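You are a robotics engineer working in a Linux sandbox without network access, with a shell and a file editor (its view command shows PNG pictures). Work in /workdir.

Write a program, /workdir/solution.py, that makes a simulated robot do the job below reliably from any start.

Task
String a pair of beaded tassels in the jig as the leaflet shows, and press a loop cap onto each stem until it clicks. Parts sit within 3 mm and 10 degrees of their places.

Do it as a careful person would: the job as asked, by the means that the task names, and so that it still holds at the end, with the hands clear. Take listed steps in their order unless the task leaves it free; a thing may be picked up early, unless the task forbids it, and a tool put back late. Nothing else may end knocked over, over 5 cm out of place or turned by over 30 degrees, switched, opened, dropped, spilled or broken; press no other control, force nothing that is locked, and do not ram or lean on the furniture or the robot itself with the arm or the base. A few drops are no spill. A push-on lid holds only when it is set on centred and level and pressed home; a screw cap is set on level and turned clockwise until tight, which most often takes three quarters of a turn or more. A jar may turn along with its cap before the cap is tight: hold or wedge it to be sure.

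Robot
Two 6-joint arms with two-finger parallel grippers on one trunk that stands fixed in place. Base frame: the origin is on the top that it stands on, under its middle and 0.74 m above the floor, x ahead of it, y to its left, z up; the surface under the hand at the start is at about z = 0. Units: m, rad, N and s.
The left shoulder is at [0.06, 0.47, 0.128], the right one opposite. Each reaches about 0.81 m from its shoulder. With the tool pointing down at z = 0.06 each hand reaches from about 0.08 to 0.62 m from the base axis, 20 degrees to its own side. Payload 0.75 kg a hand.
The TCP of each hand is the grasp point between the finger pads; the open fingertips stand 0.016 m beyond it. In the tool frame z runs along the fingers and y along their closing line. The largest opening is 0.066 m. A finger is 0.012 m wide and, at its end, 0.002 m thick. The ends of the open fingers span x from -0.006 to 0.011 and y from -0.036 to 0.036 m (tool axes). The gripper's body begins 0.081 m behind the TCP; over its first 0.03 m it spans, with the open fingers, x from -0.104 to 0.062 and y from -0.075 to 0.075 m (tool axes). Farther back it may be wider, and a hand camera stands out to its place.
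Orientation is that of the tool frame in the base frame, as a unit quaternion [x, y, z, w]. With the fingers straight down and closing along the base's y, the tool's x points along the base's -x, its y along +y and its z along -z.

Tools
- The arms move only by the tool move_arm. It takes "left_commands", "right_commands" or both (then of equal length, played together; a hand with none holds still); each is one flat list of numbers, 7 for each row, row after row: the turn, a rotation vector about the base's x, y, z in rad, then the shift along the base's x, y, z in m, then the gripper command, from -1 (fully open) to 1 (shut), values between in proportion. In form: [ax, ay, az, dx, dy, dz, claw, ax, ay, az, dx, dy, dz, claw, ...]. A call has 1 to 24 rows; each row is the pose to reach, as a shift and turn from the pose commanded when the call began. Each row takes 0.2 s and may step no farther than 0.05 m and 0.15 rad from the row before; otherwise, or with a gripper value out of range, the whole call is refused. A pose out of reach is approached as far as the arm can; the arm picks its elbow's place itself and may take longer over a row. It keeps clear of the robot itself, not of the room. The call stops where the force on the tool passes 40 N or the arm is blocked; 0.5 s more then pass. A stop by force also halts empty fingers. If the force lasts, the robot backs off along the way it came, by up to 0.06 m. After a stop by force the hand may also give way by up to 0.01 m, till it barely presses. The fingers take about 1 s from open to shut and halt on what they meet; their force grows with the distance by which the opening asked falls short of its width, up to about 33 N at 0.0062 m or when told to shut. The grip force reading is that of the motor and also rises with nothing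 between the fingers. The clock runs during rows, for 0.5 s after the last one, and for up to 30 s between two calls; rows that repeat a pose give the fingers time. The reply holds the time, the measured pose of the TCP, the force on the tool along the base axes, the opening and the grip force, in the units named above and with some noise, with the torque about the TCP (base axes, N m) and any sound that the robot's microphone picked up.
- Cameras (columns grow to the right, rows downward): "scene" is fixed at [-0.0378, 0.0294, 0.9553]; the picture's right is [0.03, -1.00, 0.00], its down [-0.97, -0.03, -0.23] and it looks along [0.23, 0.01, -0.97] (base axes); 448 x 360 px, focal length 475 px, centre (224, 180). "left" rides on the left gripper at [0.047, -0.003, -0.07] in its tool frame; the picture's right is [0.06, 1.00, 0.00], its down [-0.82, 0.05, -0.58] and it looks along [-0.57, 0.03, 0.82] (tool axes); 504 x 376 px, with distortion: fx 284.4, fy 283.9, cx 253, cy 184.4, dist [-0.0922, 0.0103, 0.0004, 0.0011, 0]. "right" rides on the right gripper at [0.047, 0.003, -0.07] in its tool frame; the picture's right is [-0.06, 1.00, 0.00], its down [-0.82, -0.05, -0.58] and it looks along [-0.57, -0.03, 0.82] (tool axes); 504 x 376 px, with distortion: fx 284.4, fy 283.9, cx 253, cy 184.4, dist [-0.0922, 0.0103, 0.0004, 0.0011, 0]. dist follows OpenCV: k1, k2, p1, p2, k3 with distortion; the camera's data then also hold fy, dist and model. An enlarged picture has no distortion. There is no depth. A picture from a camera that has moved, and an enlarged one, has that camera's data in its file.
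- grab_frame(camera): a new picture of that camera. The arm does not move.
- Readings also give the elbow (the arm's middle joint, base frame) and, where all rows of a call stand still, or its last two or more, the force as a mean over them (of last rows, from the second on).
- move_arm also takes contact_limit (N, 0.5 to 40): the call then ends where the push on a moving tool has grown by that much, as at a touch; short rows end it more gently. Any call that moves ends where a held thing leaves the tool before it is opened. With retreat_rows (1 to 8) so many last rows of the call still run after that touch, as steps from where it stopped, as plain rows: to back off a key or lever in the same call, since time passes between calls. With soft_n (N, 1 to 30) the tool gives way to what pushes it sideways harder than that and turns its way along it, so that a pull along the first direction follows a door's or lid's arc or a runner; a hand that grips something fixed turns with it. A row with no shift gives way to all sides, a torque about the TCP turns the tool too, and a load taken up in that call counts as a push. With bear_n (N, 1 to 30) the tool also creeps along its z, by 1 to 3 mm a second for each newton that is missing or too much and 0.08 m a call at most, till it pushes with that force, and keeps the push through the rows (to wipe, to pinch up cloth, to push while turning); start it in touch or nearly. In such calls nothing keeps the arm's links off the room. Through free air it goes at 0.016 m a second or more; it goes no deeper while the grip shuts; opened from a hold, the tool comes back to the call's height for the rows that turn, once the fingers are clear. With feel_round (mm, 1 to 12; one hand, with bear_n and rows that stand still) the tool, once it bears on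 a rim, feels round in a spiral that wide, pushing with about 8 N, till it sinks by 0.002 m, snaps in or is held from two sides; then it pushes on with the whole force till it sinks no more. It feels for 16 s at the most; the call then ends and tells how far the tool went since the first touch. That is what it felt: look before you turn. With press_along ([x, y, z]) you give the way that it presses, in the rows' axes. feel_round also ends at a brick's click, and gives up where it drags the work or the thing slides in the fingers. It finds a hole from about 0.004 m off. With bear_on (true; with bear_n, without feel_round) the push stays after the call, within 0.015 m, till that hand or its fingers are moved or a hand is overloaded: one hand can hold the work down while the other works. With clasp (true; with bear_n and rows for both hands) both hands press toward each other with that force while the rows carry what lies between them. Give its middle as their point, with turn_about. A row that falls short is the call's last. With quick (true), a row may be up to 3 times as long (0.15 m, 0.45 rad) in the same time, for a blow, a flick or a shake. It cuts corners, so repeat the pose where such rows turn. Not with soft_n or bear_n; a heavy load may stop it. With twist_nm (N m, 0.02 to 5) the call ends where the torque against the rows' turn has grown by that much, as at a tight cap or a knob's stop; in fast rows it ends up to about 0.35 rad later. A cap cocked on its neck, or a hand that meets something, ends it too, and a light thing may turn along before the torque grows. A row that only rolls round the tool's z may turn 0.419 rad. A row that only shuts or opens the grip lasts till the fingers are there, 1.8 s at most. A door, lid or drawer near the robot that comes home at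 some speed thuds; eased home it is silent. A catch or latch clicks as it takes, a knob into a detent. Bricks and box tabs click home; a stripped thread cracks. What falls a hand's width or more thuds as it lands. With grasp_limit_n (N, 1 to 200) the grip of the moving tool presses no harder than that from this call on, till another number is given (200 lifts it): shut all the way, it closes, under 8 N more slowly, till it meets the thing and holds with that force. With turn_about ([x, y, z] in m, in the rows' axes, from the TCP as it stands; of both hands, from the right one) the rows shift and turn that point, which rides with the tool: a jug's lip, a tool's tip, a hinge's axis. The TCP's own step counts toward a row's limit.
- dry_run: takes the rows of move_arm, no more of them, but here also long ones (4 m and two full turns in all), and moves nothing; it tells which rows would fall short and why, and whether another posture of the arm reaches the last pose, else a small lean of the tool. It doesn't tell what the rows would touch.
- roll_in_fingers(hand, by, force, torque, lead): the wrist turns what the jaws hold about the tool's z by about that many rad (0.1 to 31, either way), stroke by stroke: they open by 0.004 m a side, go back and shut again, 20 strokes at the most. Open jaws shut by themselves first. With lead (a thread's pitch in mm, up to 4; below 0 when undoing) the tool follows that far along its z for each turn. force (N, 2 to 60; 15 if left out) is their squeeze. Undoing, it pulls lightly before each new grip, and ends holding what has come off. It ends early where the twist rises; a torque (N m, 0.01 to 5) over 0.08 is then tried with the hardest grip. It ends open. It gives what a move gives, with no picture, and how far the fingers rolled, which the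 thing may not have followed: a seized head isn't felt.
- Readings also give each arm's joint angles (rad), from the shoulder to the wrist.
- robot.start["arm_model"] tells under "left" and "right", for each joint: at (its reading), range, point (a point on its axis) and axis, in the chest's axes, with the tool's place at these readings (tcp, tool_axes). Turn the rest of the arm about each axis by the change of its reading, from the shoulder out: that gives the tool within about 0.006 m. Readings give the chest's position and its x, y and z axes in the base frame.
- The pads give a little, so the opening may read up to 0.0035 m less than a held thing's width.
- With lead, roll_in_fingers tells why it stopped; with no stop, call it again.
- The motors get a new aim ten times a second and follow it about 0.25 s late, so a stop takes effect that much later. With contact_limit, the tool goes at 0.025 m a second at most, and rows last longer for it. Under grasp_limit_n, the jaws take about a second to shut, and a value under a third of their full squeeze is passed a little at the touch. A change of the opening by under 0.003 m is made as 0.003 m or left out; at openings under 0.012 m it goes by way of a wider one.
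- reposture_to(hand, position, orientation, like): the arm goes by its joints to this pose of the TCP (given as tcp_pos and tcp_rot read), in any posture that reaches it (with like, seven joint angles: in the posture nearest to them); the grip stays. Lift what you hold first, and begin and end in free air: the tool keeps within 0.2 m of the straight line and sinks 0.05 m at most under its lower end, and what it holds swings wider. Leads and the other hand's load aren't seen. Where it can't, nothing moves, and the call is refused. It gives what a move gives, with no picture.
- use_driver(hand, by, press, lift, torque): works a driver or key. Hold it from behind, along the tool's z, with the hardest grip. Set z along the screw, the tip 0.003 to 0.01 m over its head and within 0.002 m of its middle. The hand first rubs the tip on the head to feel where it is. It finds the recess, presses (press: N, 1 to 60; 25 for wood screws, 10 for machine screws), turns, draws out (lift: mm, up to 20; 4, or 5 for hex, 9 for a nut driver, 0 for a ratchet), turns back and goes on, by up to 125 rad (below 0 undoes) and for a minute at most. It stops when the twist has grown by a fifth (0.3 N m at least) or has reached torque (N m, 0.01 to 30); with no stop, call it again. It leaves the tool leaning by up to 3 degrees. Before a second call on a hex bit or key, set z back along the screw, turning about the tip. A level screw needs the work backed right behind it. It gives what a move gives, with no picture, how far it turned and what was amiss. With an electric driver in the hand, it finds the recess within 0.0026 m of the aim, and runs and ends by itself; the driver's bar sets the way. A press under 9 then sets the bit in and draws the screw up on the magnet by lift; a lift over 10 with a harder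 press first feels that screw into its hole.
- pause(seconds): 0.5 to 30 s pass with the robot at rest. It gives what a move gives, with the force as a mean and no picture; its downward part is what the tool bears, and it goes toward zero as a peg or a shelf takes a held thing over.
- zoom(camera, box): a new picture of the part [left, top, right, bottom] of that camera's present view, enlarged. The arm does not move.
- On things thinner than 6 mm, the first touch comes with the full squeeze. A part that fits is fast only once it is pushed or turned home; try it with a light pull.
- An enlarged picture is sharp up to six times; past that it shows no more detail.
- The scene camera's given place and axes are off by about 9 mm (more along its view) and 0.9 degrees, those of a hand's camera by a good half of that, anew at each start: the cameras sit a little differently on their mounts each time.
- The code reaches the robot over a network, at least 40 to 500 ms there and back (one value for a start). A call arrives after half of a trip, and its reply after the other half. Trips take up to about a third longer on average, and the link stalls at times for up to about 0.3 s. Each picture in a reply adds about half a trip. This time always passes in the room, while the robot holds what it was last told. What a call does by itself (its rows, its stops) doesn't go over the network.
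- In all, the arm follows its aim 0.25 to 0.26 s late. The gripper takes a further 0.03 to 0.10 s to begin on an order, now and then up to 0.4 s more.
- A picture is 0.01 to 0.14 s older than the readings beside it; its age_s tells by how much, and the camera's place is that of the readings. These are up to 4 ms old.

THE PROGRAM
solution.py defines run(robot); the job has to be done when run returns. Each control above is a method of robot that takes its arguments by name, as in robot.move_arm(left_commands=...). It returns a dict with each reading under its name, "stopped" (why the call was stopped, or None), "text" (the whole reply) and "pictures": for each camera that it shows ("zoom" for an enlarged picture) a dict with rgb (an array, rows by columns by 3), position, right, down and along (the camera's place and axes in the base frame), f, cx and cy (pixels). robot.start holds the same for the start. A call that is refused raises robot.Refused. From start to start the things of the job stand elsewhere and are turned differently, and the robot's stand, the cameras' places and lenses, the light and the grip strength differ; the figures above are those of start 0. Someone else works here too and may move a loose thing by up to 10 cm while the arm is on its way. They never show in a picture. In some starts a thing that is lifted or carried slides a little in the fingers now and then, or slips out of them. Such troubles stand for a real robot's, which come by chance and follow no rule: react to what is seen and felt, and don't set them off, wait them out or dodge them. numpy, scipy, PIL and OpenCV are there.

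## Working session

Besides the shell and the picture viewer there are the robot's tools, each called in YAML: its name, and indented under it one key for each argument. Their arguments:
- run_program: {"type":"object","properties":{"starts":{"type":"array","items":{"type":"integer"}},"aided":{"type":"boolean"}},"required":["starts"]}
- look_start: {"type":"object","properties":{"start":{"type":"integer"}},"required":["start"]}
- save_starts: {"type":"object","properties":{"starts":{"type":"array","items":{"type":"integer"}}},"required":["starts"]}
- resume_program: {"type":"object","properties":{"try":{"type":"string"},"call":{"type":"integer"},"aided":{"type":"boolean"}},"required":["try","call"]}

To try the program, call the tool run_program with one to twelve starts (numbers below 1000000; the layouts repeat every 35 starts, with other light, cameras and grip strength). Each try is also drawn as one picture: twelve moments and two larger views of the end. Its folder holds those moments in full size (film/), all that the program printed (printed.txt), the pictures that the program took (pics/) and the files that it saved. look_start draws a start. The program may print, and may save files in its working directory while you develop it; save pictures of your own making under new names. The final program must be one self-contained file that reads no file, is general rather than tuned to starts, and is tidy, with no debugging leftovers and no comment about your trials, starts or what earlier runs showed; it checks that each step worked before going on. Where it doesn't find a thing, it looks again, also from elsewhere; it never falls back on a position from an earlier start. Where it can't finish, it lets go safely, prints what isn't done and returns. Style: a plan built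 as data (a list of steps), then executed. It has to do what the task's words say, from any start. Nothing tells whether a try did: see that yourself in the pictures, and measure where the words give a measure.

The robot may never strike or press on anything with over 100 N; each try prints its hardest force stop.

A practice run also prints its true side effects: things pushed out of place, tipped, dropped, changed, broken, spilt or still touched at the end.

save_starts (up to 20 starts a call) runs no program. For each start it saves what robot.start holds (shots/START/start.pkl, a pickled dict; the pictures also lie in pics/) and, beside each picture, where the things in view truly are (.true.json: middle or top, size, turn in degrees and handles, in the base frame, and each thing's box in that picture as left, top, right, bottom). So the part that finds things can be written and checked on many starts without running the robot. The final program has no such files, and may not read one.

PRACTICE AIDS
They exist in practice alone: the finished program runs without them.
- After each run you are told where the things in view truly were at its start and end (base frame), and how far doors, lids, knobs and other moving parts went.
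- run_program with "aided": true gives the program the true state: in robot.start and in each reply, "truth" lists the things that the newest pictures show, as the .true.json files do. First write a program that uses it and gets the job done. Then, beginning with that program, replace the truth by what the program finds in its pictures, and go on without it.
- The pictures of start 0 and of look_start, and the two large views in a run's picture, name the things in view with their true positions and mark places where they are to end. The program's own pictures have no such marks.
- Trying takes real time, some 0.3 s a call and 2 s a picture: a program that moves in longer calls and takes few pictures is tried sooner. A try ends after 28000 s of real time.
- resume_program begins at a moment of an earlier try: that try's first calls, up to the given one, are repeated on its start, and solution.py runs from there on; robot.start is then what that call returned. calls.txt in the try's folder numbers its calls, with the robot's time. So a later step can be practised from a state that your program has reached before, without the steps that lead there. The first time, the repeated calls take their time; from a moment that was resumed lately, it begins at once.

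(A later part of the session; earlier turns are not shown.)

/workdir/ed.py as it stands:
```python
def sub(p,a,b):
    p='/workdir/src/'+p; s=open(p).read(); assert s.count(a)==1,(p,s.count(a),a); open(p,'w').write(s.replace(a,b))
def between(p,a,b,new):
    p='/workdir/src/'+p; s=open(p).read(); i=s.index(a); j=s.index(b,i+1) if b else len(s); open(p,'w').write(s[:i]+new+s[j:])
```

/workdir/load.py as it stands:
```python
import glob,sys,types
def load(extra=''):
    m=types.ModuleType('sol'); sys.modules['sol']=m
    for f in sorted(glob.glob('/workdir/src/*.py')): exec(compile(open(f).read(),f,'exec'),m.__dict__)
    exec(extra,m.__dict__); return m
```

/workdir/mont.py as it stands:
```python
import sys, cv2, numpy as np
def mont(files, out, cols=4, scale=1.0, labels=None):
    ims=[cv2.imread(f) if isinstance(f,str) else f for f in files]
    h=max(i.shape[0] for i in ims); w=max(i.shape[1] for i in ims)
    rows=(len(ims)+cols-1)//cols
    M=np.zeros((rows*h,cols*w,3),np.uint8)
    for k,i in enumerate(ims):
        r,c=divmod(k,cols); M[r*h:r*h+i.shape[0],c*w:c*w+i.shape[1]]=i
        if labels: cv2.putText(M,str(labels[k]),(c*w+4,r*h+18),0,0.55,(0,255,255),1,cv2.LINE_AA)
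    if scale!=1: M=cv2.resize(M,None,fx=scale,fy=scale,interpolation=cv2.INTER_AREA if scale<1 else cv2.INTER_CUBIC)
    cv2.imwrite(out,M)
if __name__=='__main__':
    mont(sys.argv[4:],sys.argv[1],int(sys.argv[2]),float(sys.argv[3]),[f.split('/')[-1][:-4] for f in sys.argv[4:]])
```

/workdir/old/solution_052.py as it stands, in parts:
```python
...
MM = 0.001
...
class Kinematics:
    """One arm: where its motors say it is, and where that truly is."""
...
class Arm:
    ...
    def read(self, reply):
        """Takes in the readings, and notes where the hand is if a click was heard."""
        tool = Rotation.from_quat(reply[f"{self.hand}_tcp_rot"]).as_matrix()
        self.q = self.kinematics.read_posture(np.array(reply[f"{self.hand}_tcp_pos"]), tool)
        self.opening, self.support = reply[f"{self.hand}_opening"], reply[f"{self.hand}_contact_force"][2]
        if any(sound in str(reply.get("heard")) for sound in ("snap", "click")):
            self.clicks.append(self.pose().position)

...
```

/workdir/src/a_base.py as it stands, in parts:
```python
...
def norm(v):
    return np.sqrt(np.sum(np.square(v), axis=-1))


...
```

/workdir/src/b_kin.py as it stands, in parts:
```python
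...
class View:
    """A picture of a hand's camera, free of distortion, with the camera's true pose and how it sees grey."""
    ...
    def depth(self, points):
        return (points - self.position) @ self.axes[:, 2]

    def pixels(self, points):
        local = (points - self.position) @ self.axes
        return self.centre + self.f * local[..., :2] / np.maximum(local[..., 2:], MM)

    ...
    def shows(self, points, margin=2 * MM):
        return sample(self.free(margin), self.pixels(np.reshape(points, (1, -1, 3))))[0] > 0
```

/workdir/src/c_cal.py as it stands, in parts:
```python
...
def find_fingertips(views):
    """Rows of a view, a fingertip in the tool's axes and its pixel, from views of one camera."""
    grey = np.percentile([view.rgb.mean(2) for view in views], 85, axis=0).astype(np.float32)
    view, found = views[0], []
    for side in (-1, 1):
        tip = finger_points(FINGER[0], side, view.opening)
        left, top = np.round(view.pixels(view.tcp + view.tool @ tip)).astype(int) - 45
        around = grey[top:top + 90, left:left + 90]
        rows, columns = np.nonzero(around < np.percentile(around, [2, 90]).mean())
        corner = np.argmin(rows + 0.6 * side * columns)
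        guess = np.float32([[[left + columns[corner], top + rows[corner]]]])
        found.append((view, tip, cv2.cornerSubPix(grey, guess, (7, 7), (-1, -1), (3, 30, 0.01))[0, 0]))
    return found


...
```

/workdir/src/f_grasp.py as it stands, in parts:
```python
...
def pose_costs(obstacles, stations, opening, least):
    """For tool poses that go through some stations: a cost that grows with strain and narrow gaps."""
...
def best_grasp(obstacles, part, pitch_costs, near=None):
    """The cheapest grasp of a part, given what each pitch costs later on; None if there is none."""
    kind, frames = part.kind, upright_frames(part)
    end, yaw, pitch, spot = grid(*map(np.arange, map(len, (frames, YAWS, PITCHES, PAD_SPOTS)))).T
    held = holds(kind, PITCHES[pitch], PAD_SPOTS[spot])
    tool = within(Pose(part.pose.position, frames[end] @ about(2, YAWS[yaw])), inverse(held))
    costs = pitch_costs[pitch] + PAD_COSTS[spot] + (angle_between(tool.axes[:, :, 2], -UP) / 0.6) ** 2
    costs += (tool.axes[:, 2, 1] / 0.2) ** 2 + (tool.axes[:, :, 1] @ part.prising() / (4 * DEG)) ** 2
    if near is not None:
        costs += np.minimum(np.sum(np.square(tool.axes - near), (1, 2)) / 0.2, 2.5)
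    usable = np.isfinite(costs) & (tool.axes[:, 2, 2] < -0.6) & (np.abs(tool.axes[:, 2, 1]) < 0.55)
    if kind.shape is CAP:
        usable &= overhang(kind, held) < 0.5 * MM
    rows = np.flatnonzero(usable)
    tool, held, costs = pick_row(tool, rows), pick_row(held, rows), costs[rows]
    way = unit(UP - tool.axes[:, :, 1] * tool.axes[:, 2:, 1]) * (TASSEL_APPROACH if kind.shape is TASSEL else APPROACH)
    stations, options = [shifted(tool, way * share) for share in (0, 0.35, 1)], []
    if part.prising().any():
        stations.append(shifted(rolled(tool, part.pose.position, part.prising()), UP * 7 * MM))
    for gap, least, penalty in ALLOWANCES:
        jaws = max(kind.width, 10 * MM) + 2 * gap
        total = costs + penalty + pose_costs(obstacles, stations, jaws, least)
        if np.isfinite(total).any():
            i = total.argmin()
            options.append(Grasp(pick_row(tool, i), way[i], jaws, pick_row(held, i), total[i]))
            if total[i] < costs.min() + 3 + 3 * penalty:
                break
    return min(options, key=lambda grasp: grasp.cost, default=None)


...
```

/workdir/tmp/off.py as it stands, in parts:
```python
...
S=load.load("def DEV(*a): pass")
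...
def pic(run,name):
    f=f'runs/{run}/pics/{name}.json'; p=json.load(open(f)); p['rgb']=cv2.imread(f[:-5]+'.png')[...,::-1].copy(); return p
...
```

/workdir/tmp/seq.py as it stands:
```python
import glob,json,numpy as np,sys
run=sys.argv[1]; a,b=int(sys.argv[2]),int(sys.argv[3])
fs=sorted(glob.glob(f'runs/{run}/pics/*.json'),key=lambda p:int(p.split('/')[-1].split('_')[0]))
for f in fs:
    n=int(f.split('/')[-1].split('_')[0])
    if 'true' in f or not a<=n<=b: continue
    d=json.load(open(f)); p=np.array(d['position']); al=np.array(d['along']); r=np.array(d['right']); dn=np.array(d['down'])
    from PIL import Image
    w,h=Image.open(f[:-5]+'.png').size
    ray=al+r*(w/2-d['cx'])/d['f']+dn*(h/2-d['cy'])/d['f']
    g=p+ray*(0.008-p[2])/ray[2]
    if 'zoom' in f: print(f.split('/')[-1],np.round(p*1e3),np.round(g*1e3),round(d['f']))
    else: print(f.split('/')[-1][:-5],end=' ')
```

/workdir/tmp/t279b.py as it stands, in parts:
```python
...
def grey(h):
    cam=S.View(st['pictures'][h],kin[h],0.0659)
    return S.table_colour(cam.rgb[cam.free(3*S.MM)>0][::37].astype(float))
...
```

View /workdir/tmp/m.png

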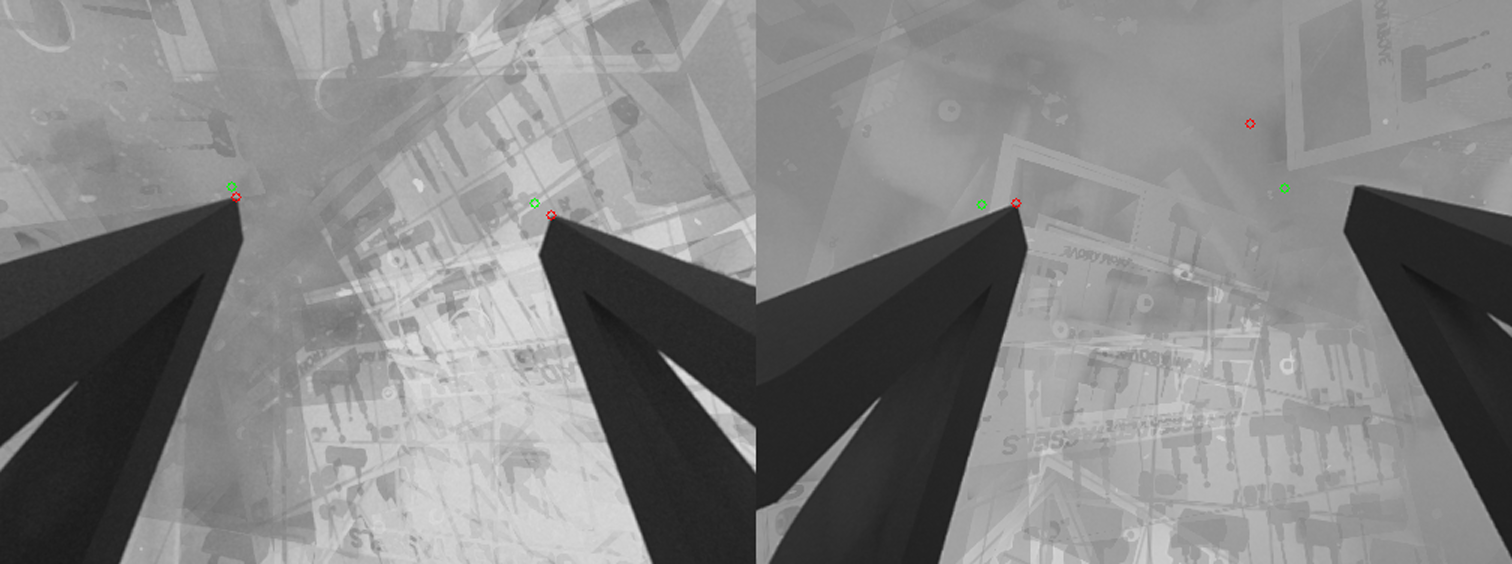

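View /workdir/tmp/m2.png

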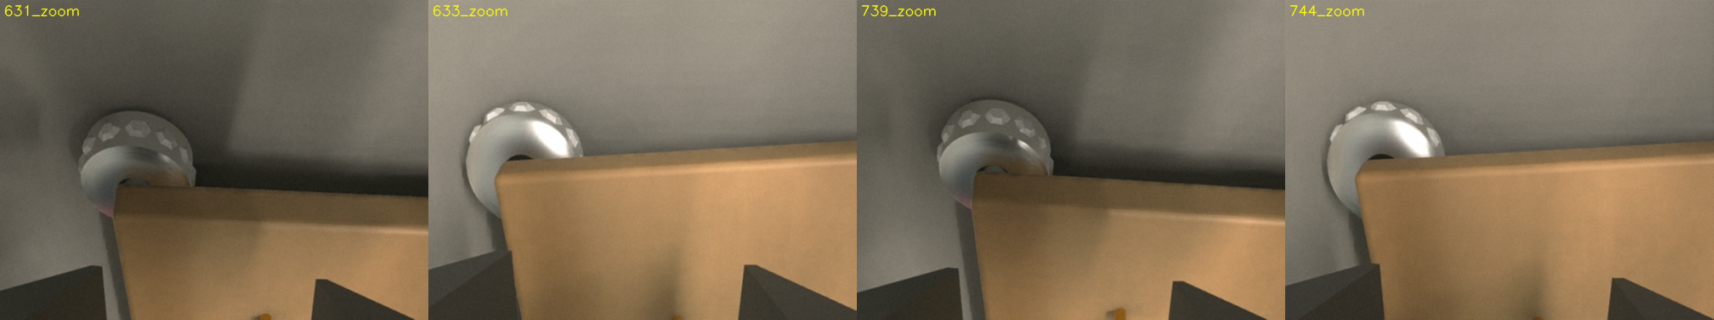

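```bash
cd /workdir; python3 - <<'E'
import json
for t in json.load(open('shots/275/pics/000_scene.true.json'))['things']: print(t)
E
P=runs/053_start275/pics; ls $P | sed -n 1,60p | tr '\n' ' '; python3 tmp/seq.py 053_start275 44 568 | cut -c1-80 | awk '{gsub(/[\[\]]/," "); if (NF>8 || ($5>290 && $5<400 && $6>120 && $6<235)) print}'
```

```text
{'name': 'tassel jig', 'centre': [0.233, 0.04, 0.021], 'size': [0.17, 0.07, 0.042], 'yaw': -90.0, 'tilt': 0, 'foot_top_z': [0.0, 0.042], 'box': [170, 201, 262, 268]}
{'name': 'pink tassel', 'centre': [0.309, 0.311, 0.09], 'size': [0.026, 0.026, 0.164], 'yaw': 90.0, 'tilt': 0, 'foot_top_z': [0.008, 0.172], 'box': [154, 112, 166, 180]}
{'name': 'brass bell cap', 'centre': [0.189, 0.237, 0.016], 'size': [0.025, 0.025, 0.016], 'yaw': 162.0, 'tilt': 0, 'foot_top_z': [0.008, 0.024], 'box': [128, 201, 141, 212]}
{'name': 'pink silk ball', 'centre': [0.309, 0.255, 0.02], 'size': [0.026, 0.026, 0.023], 'yaw': 90.0, 'tilt': 0, 'foot_top_z': [0.008, 0.031], 'box': [169, 178, 181, 190]}
{'name': 'stone spacer', 'centre': [0.242, 0.258, 0.013], 'size': [0.018, 0.018, 0.009], 'yaw': 138.0, 'tilt': 0, 'foot_top_z': [0.008, 0.017], 'box': [145, 192, 154, 199]}
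{'name': 'green drum bead', 'centre': [0.197, 0.311, 0.019], 'size': [0.02, 0.02, 0.022], 'yaw': 90.0, 'tilt': 0, 'foot_top_z': [0.008, 0.03], 'box': [113, 185, 123, 197]}
{'name': 'stone spacer', 'centre': [0.342, 0.175, 0.009], 'size': [0.018, 0.018, 0.009], 'yaw': -140.0, 'tilt': 38, 'foot_top_z': [-0.003, 0.02], 'box': [206, 192, 214, 199]}
{'name': 'pink tassel', 'centre': [0.307, -0.247, 0.09], 'size': [0.026, 0.026, 0.164], 'yaw': 88.0, 'tilt': 0, 'foot_top_z': [0.008, 0.172], 'box': [366, 200, 390, 295]}
{'name': 'brass bell cap', 'centre': [0.251, -0.245, 0.016], 'size': [0.025, 0.025, 0.016], 'yaw': 88.0, 'tilt': 0, 'foot_top_z': [0.008, 0.024], 'box': [344, 298, 362, 315]}
{'name': 'pink silk ball', 'centre': [0.207, -0.155, 0.02], 'size': [0.026, 0.026, 0.023], 'yaw': -128.0, 'tilt': 0, 'foot_top_z': [0.008, 0.031], 'box': [279, 279, 296, 297]}
{'name': 'stone spacer', 'centre': [0.267, -0.075, 0.005], 'size': [0.018, 0.018, 0.009], 'yaw': 36.0, 'tilt': 0, 'foot_top_z': [0.0, 0.009], 'box': [268, 254, 279, 264]}
{'name': 'green drum bead', 'centre': [0.319, -0.198, 0.019], 'size': [0.02, 0.02, 0.022], 'yaw': 119.0, 'tilt': 0, 'foot_top_z': [0.008, 0.03], 'box': [345, 263, 359, 279]}
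{'name': 'stone spacer', 'centre': [0.311, -0.135, 0.013], 'size': [0.018, 0.018, 0.009], 'yaw': 88.0, 'tilt': 0, 'foot_top_z': [0.008, 0.017], 'box': [312, 255, 323, 264]}
{'name': 'pearl bead', 'centre': [0.195, -0.243, 0.015], 'size': [0.017, 0.017, 0.014], 'yaw': 88.0, 'tilt': 0, 'foot_top_z': [0.008, 0.022], 'box': [323, 317, 336, 329]}
{'name': 'brass loop cap', 'centre': [0.277, -0.19, 0.015], 'size': [0.013, 0.013, 0.024], 'yaw': 103.0, 'tilt': 90, 'foot_top_z': [0.008, 0.021], 'box': [325, 277, 341, 288]}
{'name': 'tassel leaflet', 'centre': [0.511, 0.04, 0.133], 'size': [0.42, 0.193, 0.265], 'yaw': -86.0, 'tilt': 0, 'foot_top_z': [0.0, 0.265], 'box': [209, 57, 417, 248]}
000_left.json 000_left.png 000_right.json 000_right.png 000_scene.json 000_scene.png 004_left.json 004_left.png 005_right.json 005_right.png 007_left.json 007_left.png 008_right.json 008_right.png 011_left.json 011_left.png 012_right.json 012_right.png 014_left.json 014_left.png 015_right.json 015_right.png 018_left.json 018_left.png 019_right.json 019_right.png 021_left.json 021_left.png 022_right.json 022_right.png 024_left.json 024_left.png 026_right.json 026_right.png 028_left.json 028_left.png 029_right.json 029_right.png 031_left.json 031_left.png 032_right.json 032_right.png 035_left.json 035_left.png 036_right.json 036_right.png 038_left.json 038_left.png 039_right.json 039_right.png 041_left.json 041_left.png 043_right.json 043_right.png 050_left.json 050_left.png 058_zoom.json 058_zoom.png 060_zoom.json 060_zoom.png 050_left 058_zoom.json  281. 283. 280.   332. 310.   8.  826
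081_right 089_zoom.json   333. -265.  283.    309. -238.    8.  788
171_zoom.json  171.  23. 274.   333. 182.   8.  1022
176_zoom.json  201.  54. 275.   303. 139.   8.  789
181_zoom.json  203.  55. 256.   297. 132.   8.  789
201_zoom.json  163.  52. 272.   318. 134.   8.  789
321_left 322_right 324_left 325_right 327_left 328_right 330_left 331_right 333_
481_left 482_right 484_left 485_right 487_left 488_right 490_left 491_right 493_
```

look_start:
  start: 275

```text
clock: 0.0
left_tcp_pos: [0.3396, 0.2436, 0.254]
left_tcp_rot: [0.002, 1.0, 0.005, -0.005]
left_contact_force: [-0.1, 0.3, -0.3]
left_wrist_torque: [-0.02, 0.01, 0.01]
left_opening: 0.066
left_finger_force: 0.1
left_joint angles: [0.681, 0.014, 0.0, 1.468, 0.0, 1.674, 0.677]
left_elbow: [0.1101, 0.4298, 0.4269]
right_tcp_pos: [0.3505, -0.0407, 0.2248]
right_tcp_rot: [-0.002, 1.0, -0.007, -0.004]
right_contact_force: [0.3, -1.1, 0.4]
right_wrist_torque: [0.04, 0.04, 0.0]
right_opening: 0.066
right_finger_force: 0.1
right_joint angles: [0.976, 0.724, 0.0, 0.466, 0.0, 1.969, 0.97]
right_elbow: [0.196, -0.2681, 0.313]
chest position: [0.0001, 0.0002, 0.128]
chest axes: [[1.0, 0.0, 0.0], [0.0, 1.0, 0.0], [0.0, 0.0, 1.0]]
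pictures: runs/055_start275/pics/000_scene.png, runs/055_start275/pics/000_right.png, runs/055_start275/pics/000_left.png
```

```bash
cd /workdir; export PYTHONPATH=.:tmp:$PYTHONPATH; cat > tmp/t275.py <<'E'
from off import *
import mont
run,start='053_start275',275
room,views=pickle.load(open('tmp/room275.pkl','rb'))
pt=np.array([.338,.180,.008]); ims=[];lab=[]
for i,v in enumerate(views):
    if v.shows(pt)[0] and S.norm(v.position-pt)<.4:
        x,y=v.pixels(pt); r=.035*v.f/v.depth(pt)
        M=np.array([[160/r,0,160-x*160/r],[0,160/r,160-y*160/r]])
        ims.append(cv2.warpAffine(v.rgb[...,::-1],M,(320,320),flags=cv2.INTER_CUBIC)); lab.append(str(np.round(v.position*1e3)))
mont.mont(ims,'tmp/m.png',5,1,lab)
print([ (b.position, b.axes[:,2], b.axes[:,0]) for b in room.boards])
E
python3 tmp/t275.py
```

```text
[(array([ 0.25089869, -0.18543386,  0.00816553]), array([-1.26520637e-03,  3.12698588e-04,  9.99999151e-01]), array([ 2.87664102e-02,  9.99586123e-01, -2.76173959e-04])), (array([0.24807119, 0.26051964, 0.00783125]), array([-0.00243117, -0.00272155,  0.99999334]), array([0.99997217, 0.00704608, 0.0024503 ]))]
```

View /workdir/tmp/m.png

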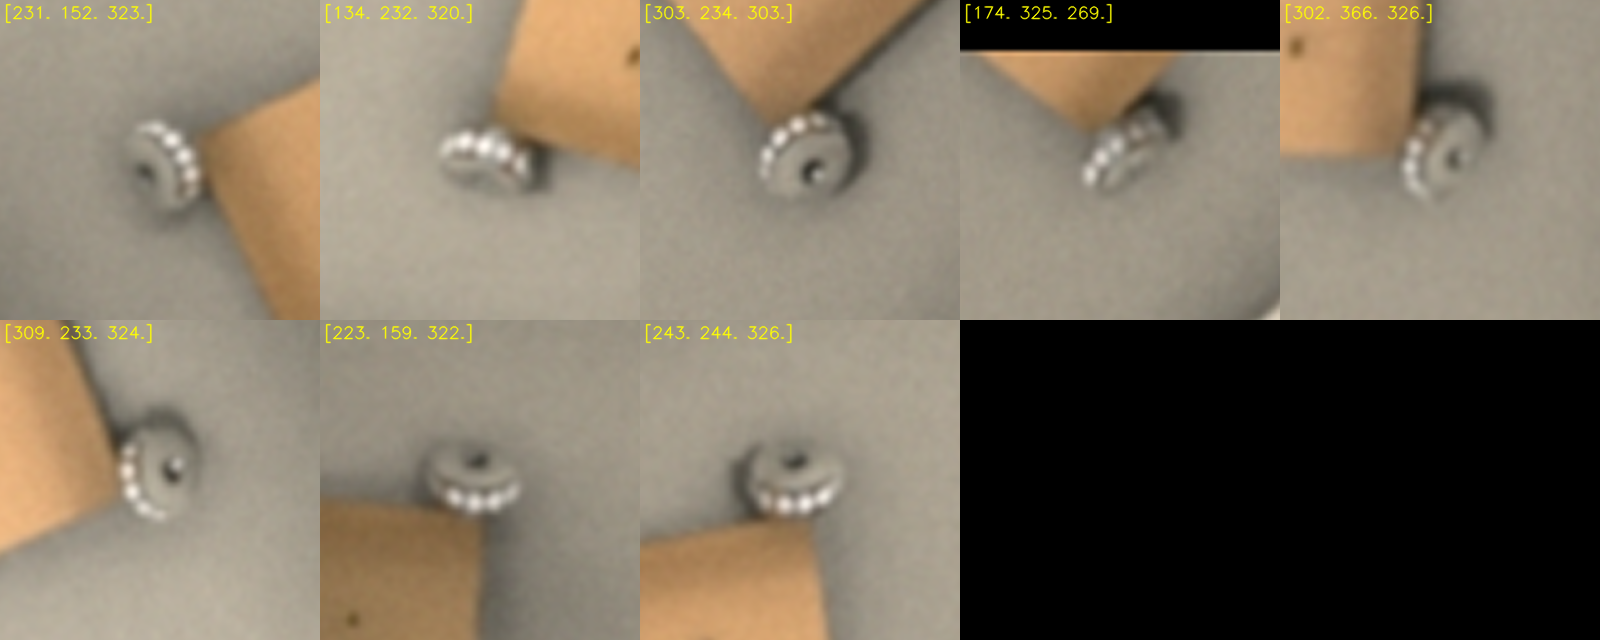

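```bash
cd /workdir; export PYTHONPATH=.:tmp:$PYTHONPATH; cat > tmp/t275.py <<'E'
from off import *
import mont
run,start='053_start275',275
room,views=pickle.load(open('tmp/room275.pkl','rb'))
pt=np.array([.336,.182,.008]); ims=[];lab=[]
for f in sorted(glob.glob(f'runs/{run}/pics/*.json')):
    name=f.split('/')[-1][:-5]; n=int(name[:3])
    if not 44<n<600 or 'true' in name: continue
    p=pic(run,name); best=None
    for a in room.arms:
        if name.endswith(('left','right')) and not name.endswith(a.hand): continue
        v=S.View(p,a.kinematics,0.03 if 'zoom' in name else .0659)
        if 'zoom' in name and a.hand!='left': continue
        if v.shows(pt)[0] and S.norm(v.position-pt)<.36:
            x,y=v.pixels(pt); r=.035*v.f/v.depth(pt)
            M=np.array([[110/r,0,110-x*110/r],[0,110/r,110-y*110/r]])
            ims.append(cv2.warpAffine(v.rgb[...,::-1],M,(220,220),flags=cv2.INTER_CUBIC)); lab.append(name)
mont.mont(ims[:40],'tmp/m.png',8,1,lab)
E
python3 tmp/t275.py;  python3 tmp/seq.py 053_start275 44 320
```

```text
050_left 058_zoom.json [281. 283. 280.] [332. 310.   8.] 826
060_zoom.json [173. 124. 260.] [242.  69.   8.] 1146
064_zoom.json [202.   7. 264.] [225.  84.   8.] 1121
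066_zoom.json [193.  76. 253.] [243.  75.   8.] 818
070_zoom.json [192.  78. 231.] [240.  76.   8.] 818
073_zoom.json [192.  78. 214.] [235.  75.   8.] 810
077_zoom.json [192.  76. 283.] [285.  78.   8.] 1256
081_right 089_zoom.json [ 333. -265.  283.] [ 309. -238.    8.] 788
091_zoom.json [288. -30. 266.] [244.   3.   8.] 1151
094_zoom.json [260. -64. 254.] [248.  10.   8.] 929
098_zoom.json [260.   8. 255.] [236.  -9.   8.] 795
108_zoom.json [263.   6. 261.] [236.  -8.   8.] 788
111_zoom.json [291. -36. 268.] [244.   2.   8.] 1151
114_zoom.json [262. -66. 254.] [247.   9.   8.] 929
117_zoom.json [263.   7. 255.] [237.  -8.   8.] 789
121_zoom.json [261.   5. 236.] [237.  -9.   8.] 789
125_zoom.json [261.   5. 218.] [240.  -8.   8.] 789
128_zoom.json [262.   5. 286.] [198. -20.   8.] 1177
133_zoom.json [ 226. -287.  129.] [ 254. -238.    8.] 911
139_zoom.json [ 237. -280.  128.] [ 260. -218.    8.] 753
141_zoom.json [272. -63. 268.] [154. 112.   8.] 872
146_zoom.json [193. -41. 273.] [317.  66.   8.] 606
148_zoom.json [245. -40. 278.] [202.  79.   8.] 749
151_zoom.json [245. -40. 257.] [202.  71.   8.] 758
155_zoom.json [245. -42. 219.] [207.  52.   8.] 758
158_zoom.json [243. -44. 280.] [240.   9.   8.] 1369
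162_zoom.json [158. 205. 123.] [191. 228.   8.] 856
167_zoom.json [159. 200. 132.] [207. 240.   8.] 794
171_zoom.json [171.  23. 274.] [333. 182.   8.] 1022
174_zoom.json [243.  23. 274.] [208. 165.   8.] 757
176_zoom.json [201.  54. 275.] [303. 139.   8.] 789
181_zoom.json [203.  55. 256.] [297. 132.   8.] 789
185_zoom.json [203.  55. 222.] [283. 122.   8.] 788
188_zoom.json [204.  55. 280.] [247.  85.   8.] 1372
191_zoom.json [263. 246. 132.] [310. 245.   8.] 920
197_zoom.json [262. 243. 130.] [333. 244.   8.] 873
201_zoom.json [163.  52. 272.] [318. 134.   8.] 789
203_zoom.json [143. 132. 277.] [367.  -3.   8.] 1093
206_zoom.json [184. 100. 273.] [322.  25.   8.] 871
209_zoom.json [183. 100. 257.] [314.  30.   8.] 871
212_zoom.json [183. 101. 219.] [295.  42.   8.] 871
215_zoom.json [183. 101. 276.] [247.  62.   8.] 1358
220_zoom.json [ 171. -186.  123.] [ 211. -143.    8.] 889
227_zoom.json [ 187. -180.  133.] [ 218. -129.    8.] 837
232_zoom.json [290. -58. 277.] [139.  92.   8.] 954
236_zoom.json [199. -43. 281.] [307.  64.   8.] 655
238_zoom.json [250. -33. 284.] [196.  63.   8.] 831
243_zoom.json [250. -31. 262.] [197.  52.   8.] 831
247_zoom.json [249. -33. 226.] [203.  39.   8.] 831
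250_zoom.json [249. -33. 282.] [235.  10.   8.] 1366
254_zoom.json [ 262. -141.  125.] [ 315. -124.    8.] 892
260_zoom.json [ 265. -141.  124.] [ 333. -119.    8.] 1039
263_zoom.json [160. -40. 271.] [378.  82.   8.] 967
267_zoom.json [219. -30. 268.] [252.  67.   8.] 630
270_zoom.json [189. -21. 270.] [329.  52.   8.] 1043
275_zoom.json [190. -22. 253.] [316.  48.   8.] 1054
278_zoom.json [190. -22. 218.] [297.  37.   8.] 1043
281_zoom.json [190. -21. 276.] [268.  16.   8.] 1466
285_zoom.json [232. 301. 126.] [232. 256.   8.] 936
292_zoom.json [231. 291. 133.] [231. 240.   8.] 1078
297_zoom.json [267.  90. 276.] [142.  87.   8.] 702
301_zoom.json [198. 131. 278.] [266.  29.   8.] 786
303_zoom.json [237. 121. 277.] [188.  27.   8.] 1092
307_zoom.json [236. 123. 260.] [192.  32.   8.] 1092
310_zoom.json [236. 124. 224.] [197.  46.   8.] 1092
313_zoom.json [236. 124. 282.] [214.  64.   8.] 1560
317_zoom.json [155. 295. 136.] [199. 301.   8.] 926
```

View /workdir/tmp/m.png

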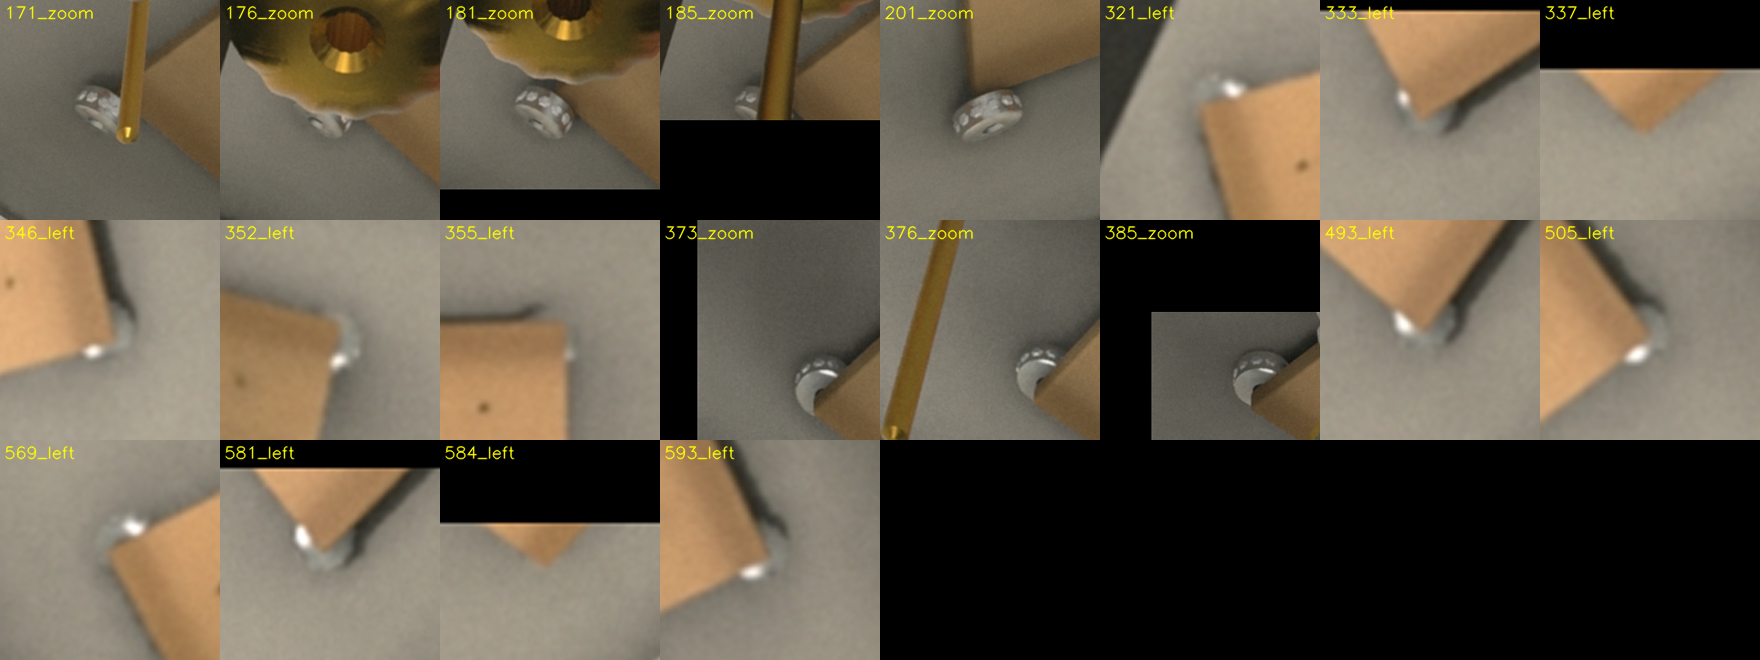

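```bash
cd /workdir; P=runs/053_start275/pics; python3 mont.py tmp/m2.png 3 1 $P/191_zoom.png $P/197_zoom.png $P/285_zoom.png $P/292_zoom.png $P/297_zoom.png $P/317_zoom.png; ls runs/053_start275/film; grep -n zoom runs/053_start275/calls.txt | awk '{printf "%s@%s ", $1,$2}' | cut -c1-900
```

```text
00_0s.png
01_34s.png
02_113s.png
03_163s.png
04_260s.png
05_363s.png
06_602s.png
07_844s.png
08_1044s.png
09_1229s.png
10_1523s.png
11_1716s.png
48:48@89.2 50:50@92.1 53:53@95.4 55:55@97.7 58:58@101.2 61:61@104.7 64:64@107.9 73:73@130.0 75:75@133.4 78:78@136.5 81:81@139.9 90:90@150.2 93:93@153.5 95:95@155.4 98:98@158.8 102:102@163.4 105:105@167.2 108:108@170.8 112:112@179.8 117:117@190.6 119:119@193.9 123:123@198.0 125:125@199.9 128:128@203.5 131:131@207.9 134:134@211.3 137:137@219.9 142:142@229.1 145:145@233.9 148:148@236.9 150:150@238.8 155:155@244.4 158:158@248.6 161:161@251.8 164:164@256.1 169:169@264.4 173:173@270.4 175:175@272.4 177:177@274.3 180:180@278.2 183:183@282.9 186:186@286.1 190:190@294.8 197:197@305.7 201:201@312.0 205:205@316.1 207:207@318.0 212:212@324.0 215:215@328.3 218:218@331.8 222:222@339.9 227:227@348.7 230:230@352.8 234:234@356.9 237:237@359.9 241:241@365.0 244:244@369.2 247:247@372.7 251:251@381.6 257:257@397.1 262:262@404.6 265:265@407.7 267:267@409.6 271:271@414.3 274:274@419.3 277:277@422.8 280:280@43
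```

View /workdir/tmp/m2.png

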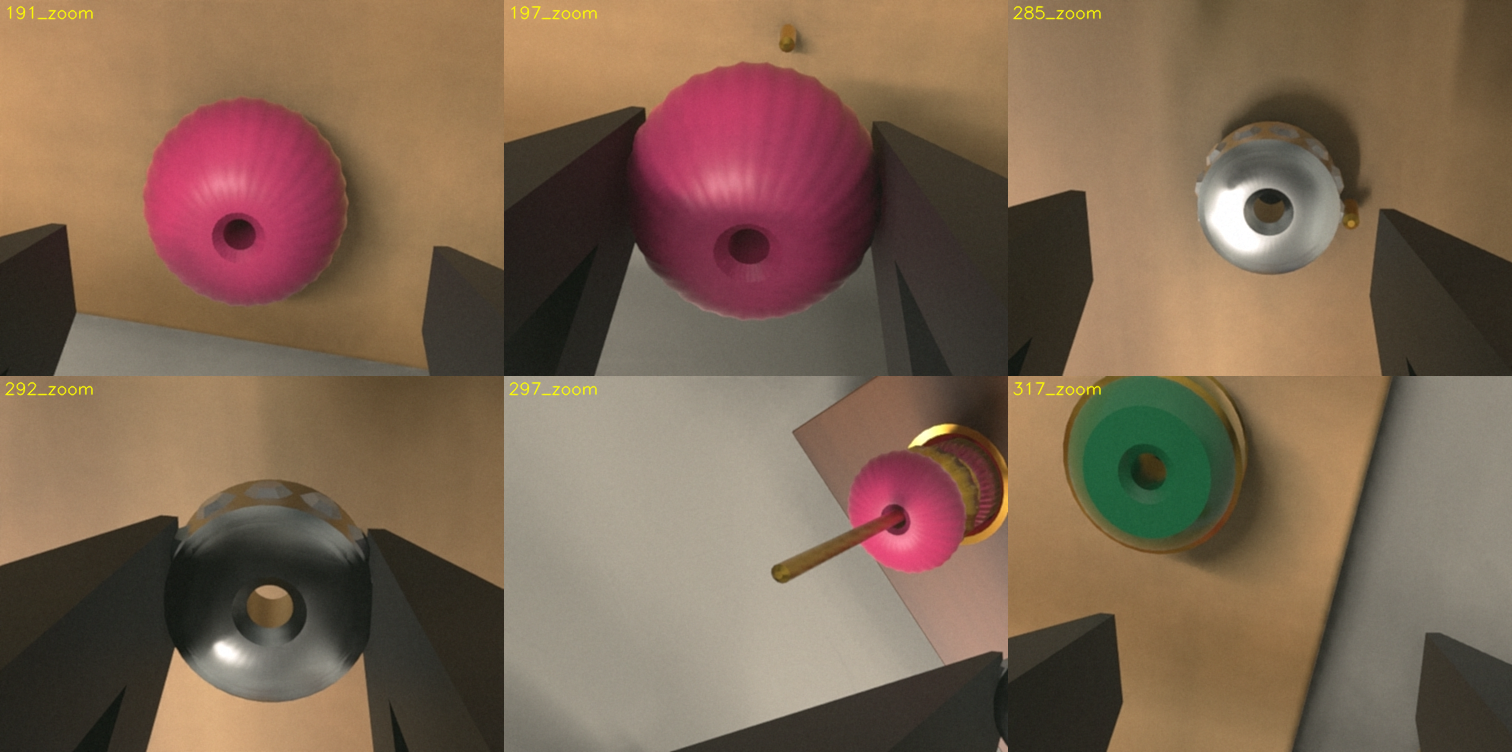

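```bash
cd /workdir; export PYTHONPATH=.:tmp:$PYTHONPATH; ls shots | wc -l; ls runs | sed 's/_start.*//' | uniq -c | tr '\n' ' '; echo; grep -h -B2 "shut opening" runs/*/dev.txt | grep -A2 "pick" | awk '/ pick /{k=$5} /shut opening/{print k,$6}' | sort | awk '{a[$1]=a[$1]" "$2} END{for(k in a) print k,a[k]}' | python3 -c "
import sys,numpy as np
for l in sys.stdin:
    w=l.split(); v=np.array([float(x) for x in w[1:]]); print(w[0],len(v),np.percentile(v,[0,2,10,50,90,98,100]).round(1), np.sort(v)[-6:])
"
python3 - <<'E'
import pickle,glob,numpy as np
E=[]
for f in glob.glob('tmp/cal/*.pkl'):
    b,a,_=pickle.load(open(f,'rb')); E+=list(b)
E=np.array(E); np.set_printoptions(linewidth=200,precision=4,suppress=True); print(len(E)); print(E.mean(0)); print(E.std(0)); print(np.abs(E).max(0))
E
```

```text
101
      1 020       8 021      12 022      12 023       5 034      12 035      12 036      12 037       6 042      12 043      12 044       3 046       2 047      12 049      12 051      12 053       1 055 
silk 136 [24.1 24.2 24.3 24.5 24.6 24.7 24.8] [24.7 24.7 24.7 24.7 24.8 24.8]
bell 109 [ 0.  22.9 23.3 23.5 23.7 23.8 23.8] [23.8 23.8 23.8 23.8 23.8 23.8]
tassel 181 [0.9 1.  1.  1.2 1.5 1.5 1.6] [1.5 1.5 1.5 1.5 1.6 1.6]
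drum 108 [18.4 18.5 18.6 18.8 19.  19.  19. ] [19. 19. 19. 19. 19. 19.]
loop 110 [ 0.  11.7 11.9 12.  12.2 12.3 13.7] [12.2 12.2 12.2 12.3 12.3 13.7]
pearl 105 [ 0.  15.2 15.4 15.5 15.6 15.8 15.8] [15.7 15.7 15.7 15.8 15.8 15.8]
stone 213 [ 0.  16.5 16.6 16.8 17.  17.  17.5] [17.  17.  17.  17.1 17.2 17.5]
120
[ 0.0006 -0.0009 -0.0016 -0.0022 -0.0032 -0.0078  0.0001 -0.     -0.0004 -0.     -0.      0.     -0.0004  0.0013  0.0004 -0.0003 -0.0006 -0.0003]
[0.0077 0.0061 0.0054 0.0441 0.0234 0.0422 0.003  0.0053 0.0049 0.0032 0.0019 0.0014 0.0059 0.0056 0.0055 0.0039 0.0031 0.0051]
[0.0175 0.0168 0.0179 0.112  0.0491 0.1106 0.0106 0.0121 0.0112 0.0079 0.0045 0.0039 0.0174 0.0129 0.0142 0.0115 0.0087 0.0123]
```

```bash
cd /workdir; export PYTHONPATH=.:tmp:$PYTHONPATH; cat > tmp/e.py <<'E'
import ed
ed.sub('c_cal.py','''        left, top = np.round(view.pixels(view.tcp + view.tool @ tip)).astype(int) - 45
        around = grey[top:top + 90, left:left + 90]
        rows, columns = np.nonzero(around < np.percentile(around, [2, 90]).mean())
''','''        left, top = np.maximum(np.round(view.pixels(view.tcp + view.tool @ tip)).astype(int) - [95, 75], 0)
        around = grey[top:top + 150, left:left + 190]
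        blobs = ndimage.label(around < np.percentile(around, [2, 60]).mean())[0]
        rows, columns = np.nonzero(blobs == np.bincount(blobs[blobs > 0]).argmax())
''')
ed.sub('f_grasp.py','''        total = costs + penalty + pose_costs(obstacles, stations, jaws, least)
''','''        total = costs + penalty + np.maximum(pose_costs(obstacles, stations, jaws, least),
                                             pose_costs(obstacles, [tool], kind.width, least - MM))
''')
E
python3 tmp/e.py; cat > tmp/ttips.py <<'E'
import sys,glob,json,pickle,types
sys.path.insert(0,'/workdir')
from off import *
old=types.ModuleType('old'); exec(open('old/solution_052.py').read(),old.__dict__)
st=pickle.load(open('shots/271/start.pkl','rb'))
for run in sorted(glob.glob('runs/*_start*')):
    fs=sorted(f for f in glob.glob(run+'/pics/*.json') if f.endswith(('left.json','right.json')))
    if len(fs)<26 or not fs[0].split('/')[-1].startswith('000'): continue
    out=[]
    for h in S.HANDS:
        own=[f.split('/')[-1][:-5] for f in fs if f.endswith(h+'.json')][1:13]
        k=S.Kinematics(st,h)
        vs=[S.View(pic(run[5:],n),k,.0659) for n in own]
        for (v,t,a),(_,_,b) in zip(S.find_fingertips(vs),old.find_fingertips(vs)):
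            out.append((S.norm(a-b),*(a-v.pixels(v.tcp+v.tool@t))))
    out=np.array(out)
    if out[:,0].max()>0.2 or np.abs(out[:,1:]).max()>33: print(run,out.round(1).tolist())
E
time python3 tmp/ttips.py
```

```text
runs/021_start61 [[0.0, -17.7, -4.6], [0.0, -10.0, -5.4], [0.0, 2.2, 0.7], [0.0, 39.9, -1.0]]
runs/022_start39 [[0.0, -34.4, -12.5], [0.0, -1.7, -11.9], [0.0, 6.8, 1.5], [0.0, -17.4, 2.5]]
runs/023_start39 [[0.0, -34.4, -12.5], [0.0, -2.2, -11.8], [0.0, 6.8, 1.5], [0.0, -17.4, 2.5]]
runs/023_start55 [[0.0, 13.0, -9.3], [0.0, 34.3, -6.4], [0.0, 0.7, 10.6], [0.0, -0.3, 10.6]]
runs/035_start100 [[0.0, -4.7, -3.2], [0.0, -18.0, -2.7], [0.0, -35.0, -10.7], [0.0, -18.7, -12.2]]
runs/043_start223 [[0.0, -41.0, -10.4], [0.0, -14.7, -8.7], [0.0, 9.7, 1.1], [0.0, -11.6, -0.2]]
runs/049_start254 [[0.0, 3.5, -25.5], [0.0, 36.7, -24.1], [0.0, 7.0, 10.6], [0.0, 0.4, 11.4]]
runs/053_start271 [[0.0, 3.0, 7.4], [0.0, 10.7, 7.7], [0.0, 22.9, -0.3], [81.4, 46.4, -1.9]]
runs/053_start280 [[0.0, 21.7, -4.8], [0.0, 3.5, -3.7], [0.0, -41.4, -10.6], [0.0, -9.5, -14.6]]
real	2m13.692s
user	2m8.296s
sys	0m14.432s
```

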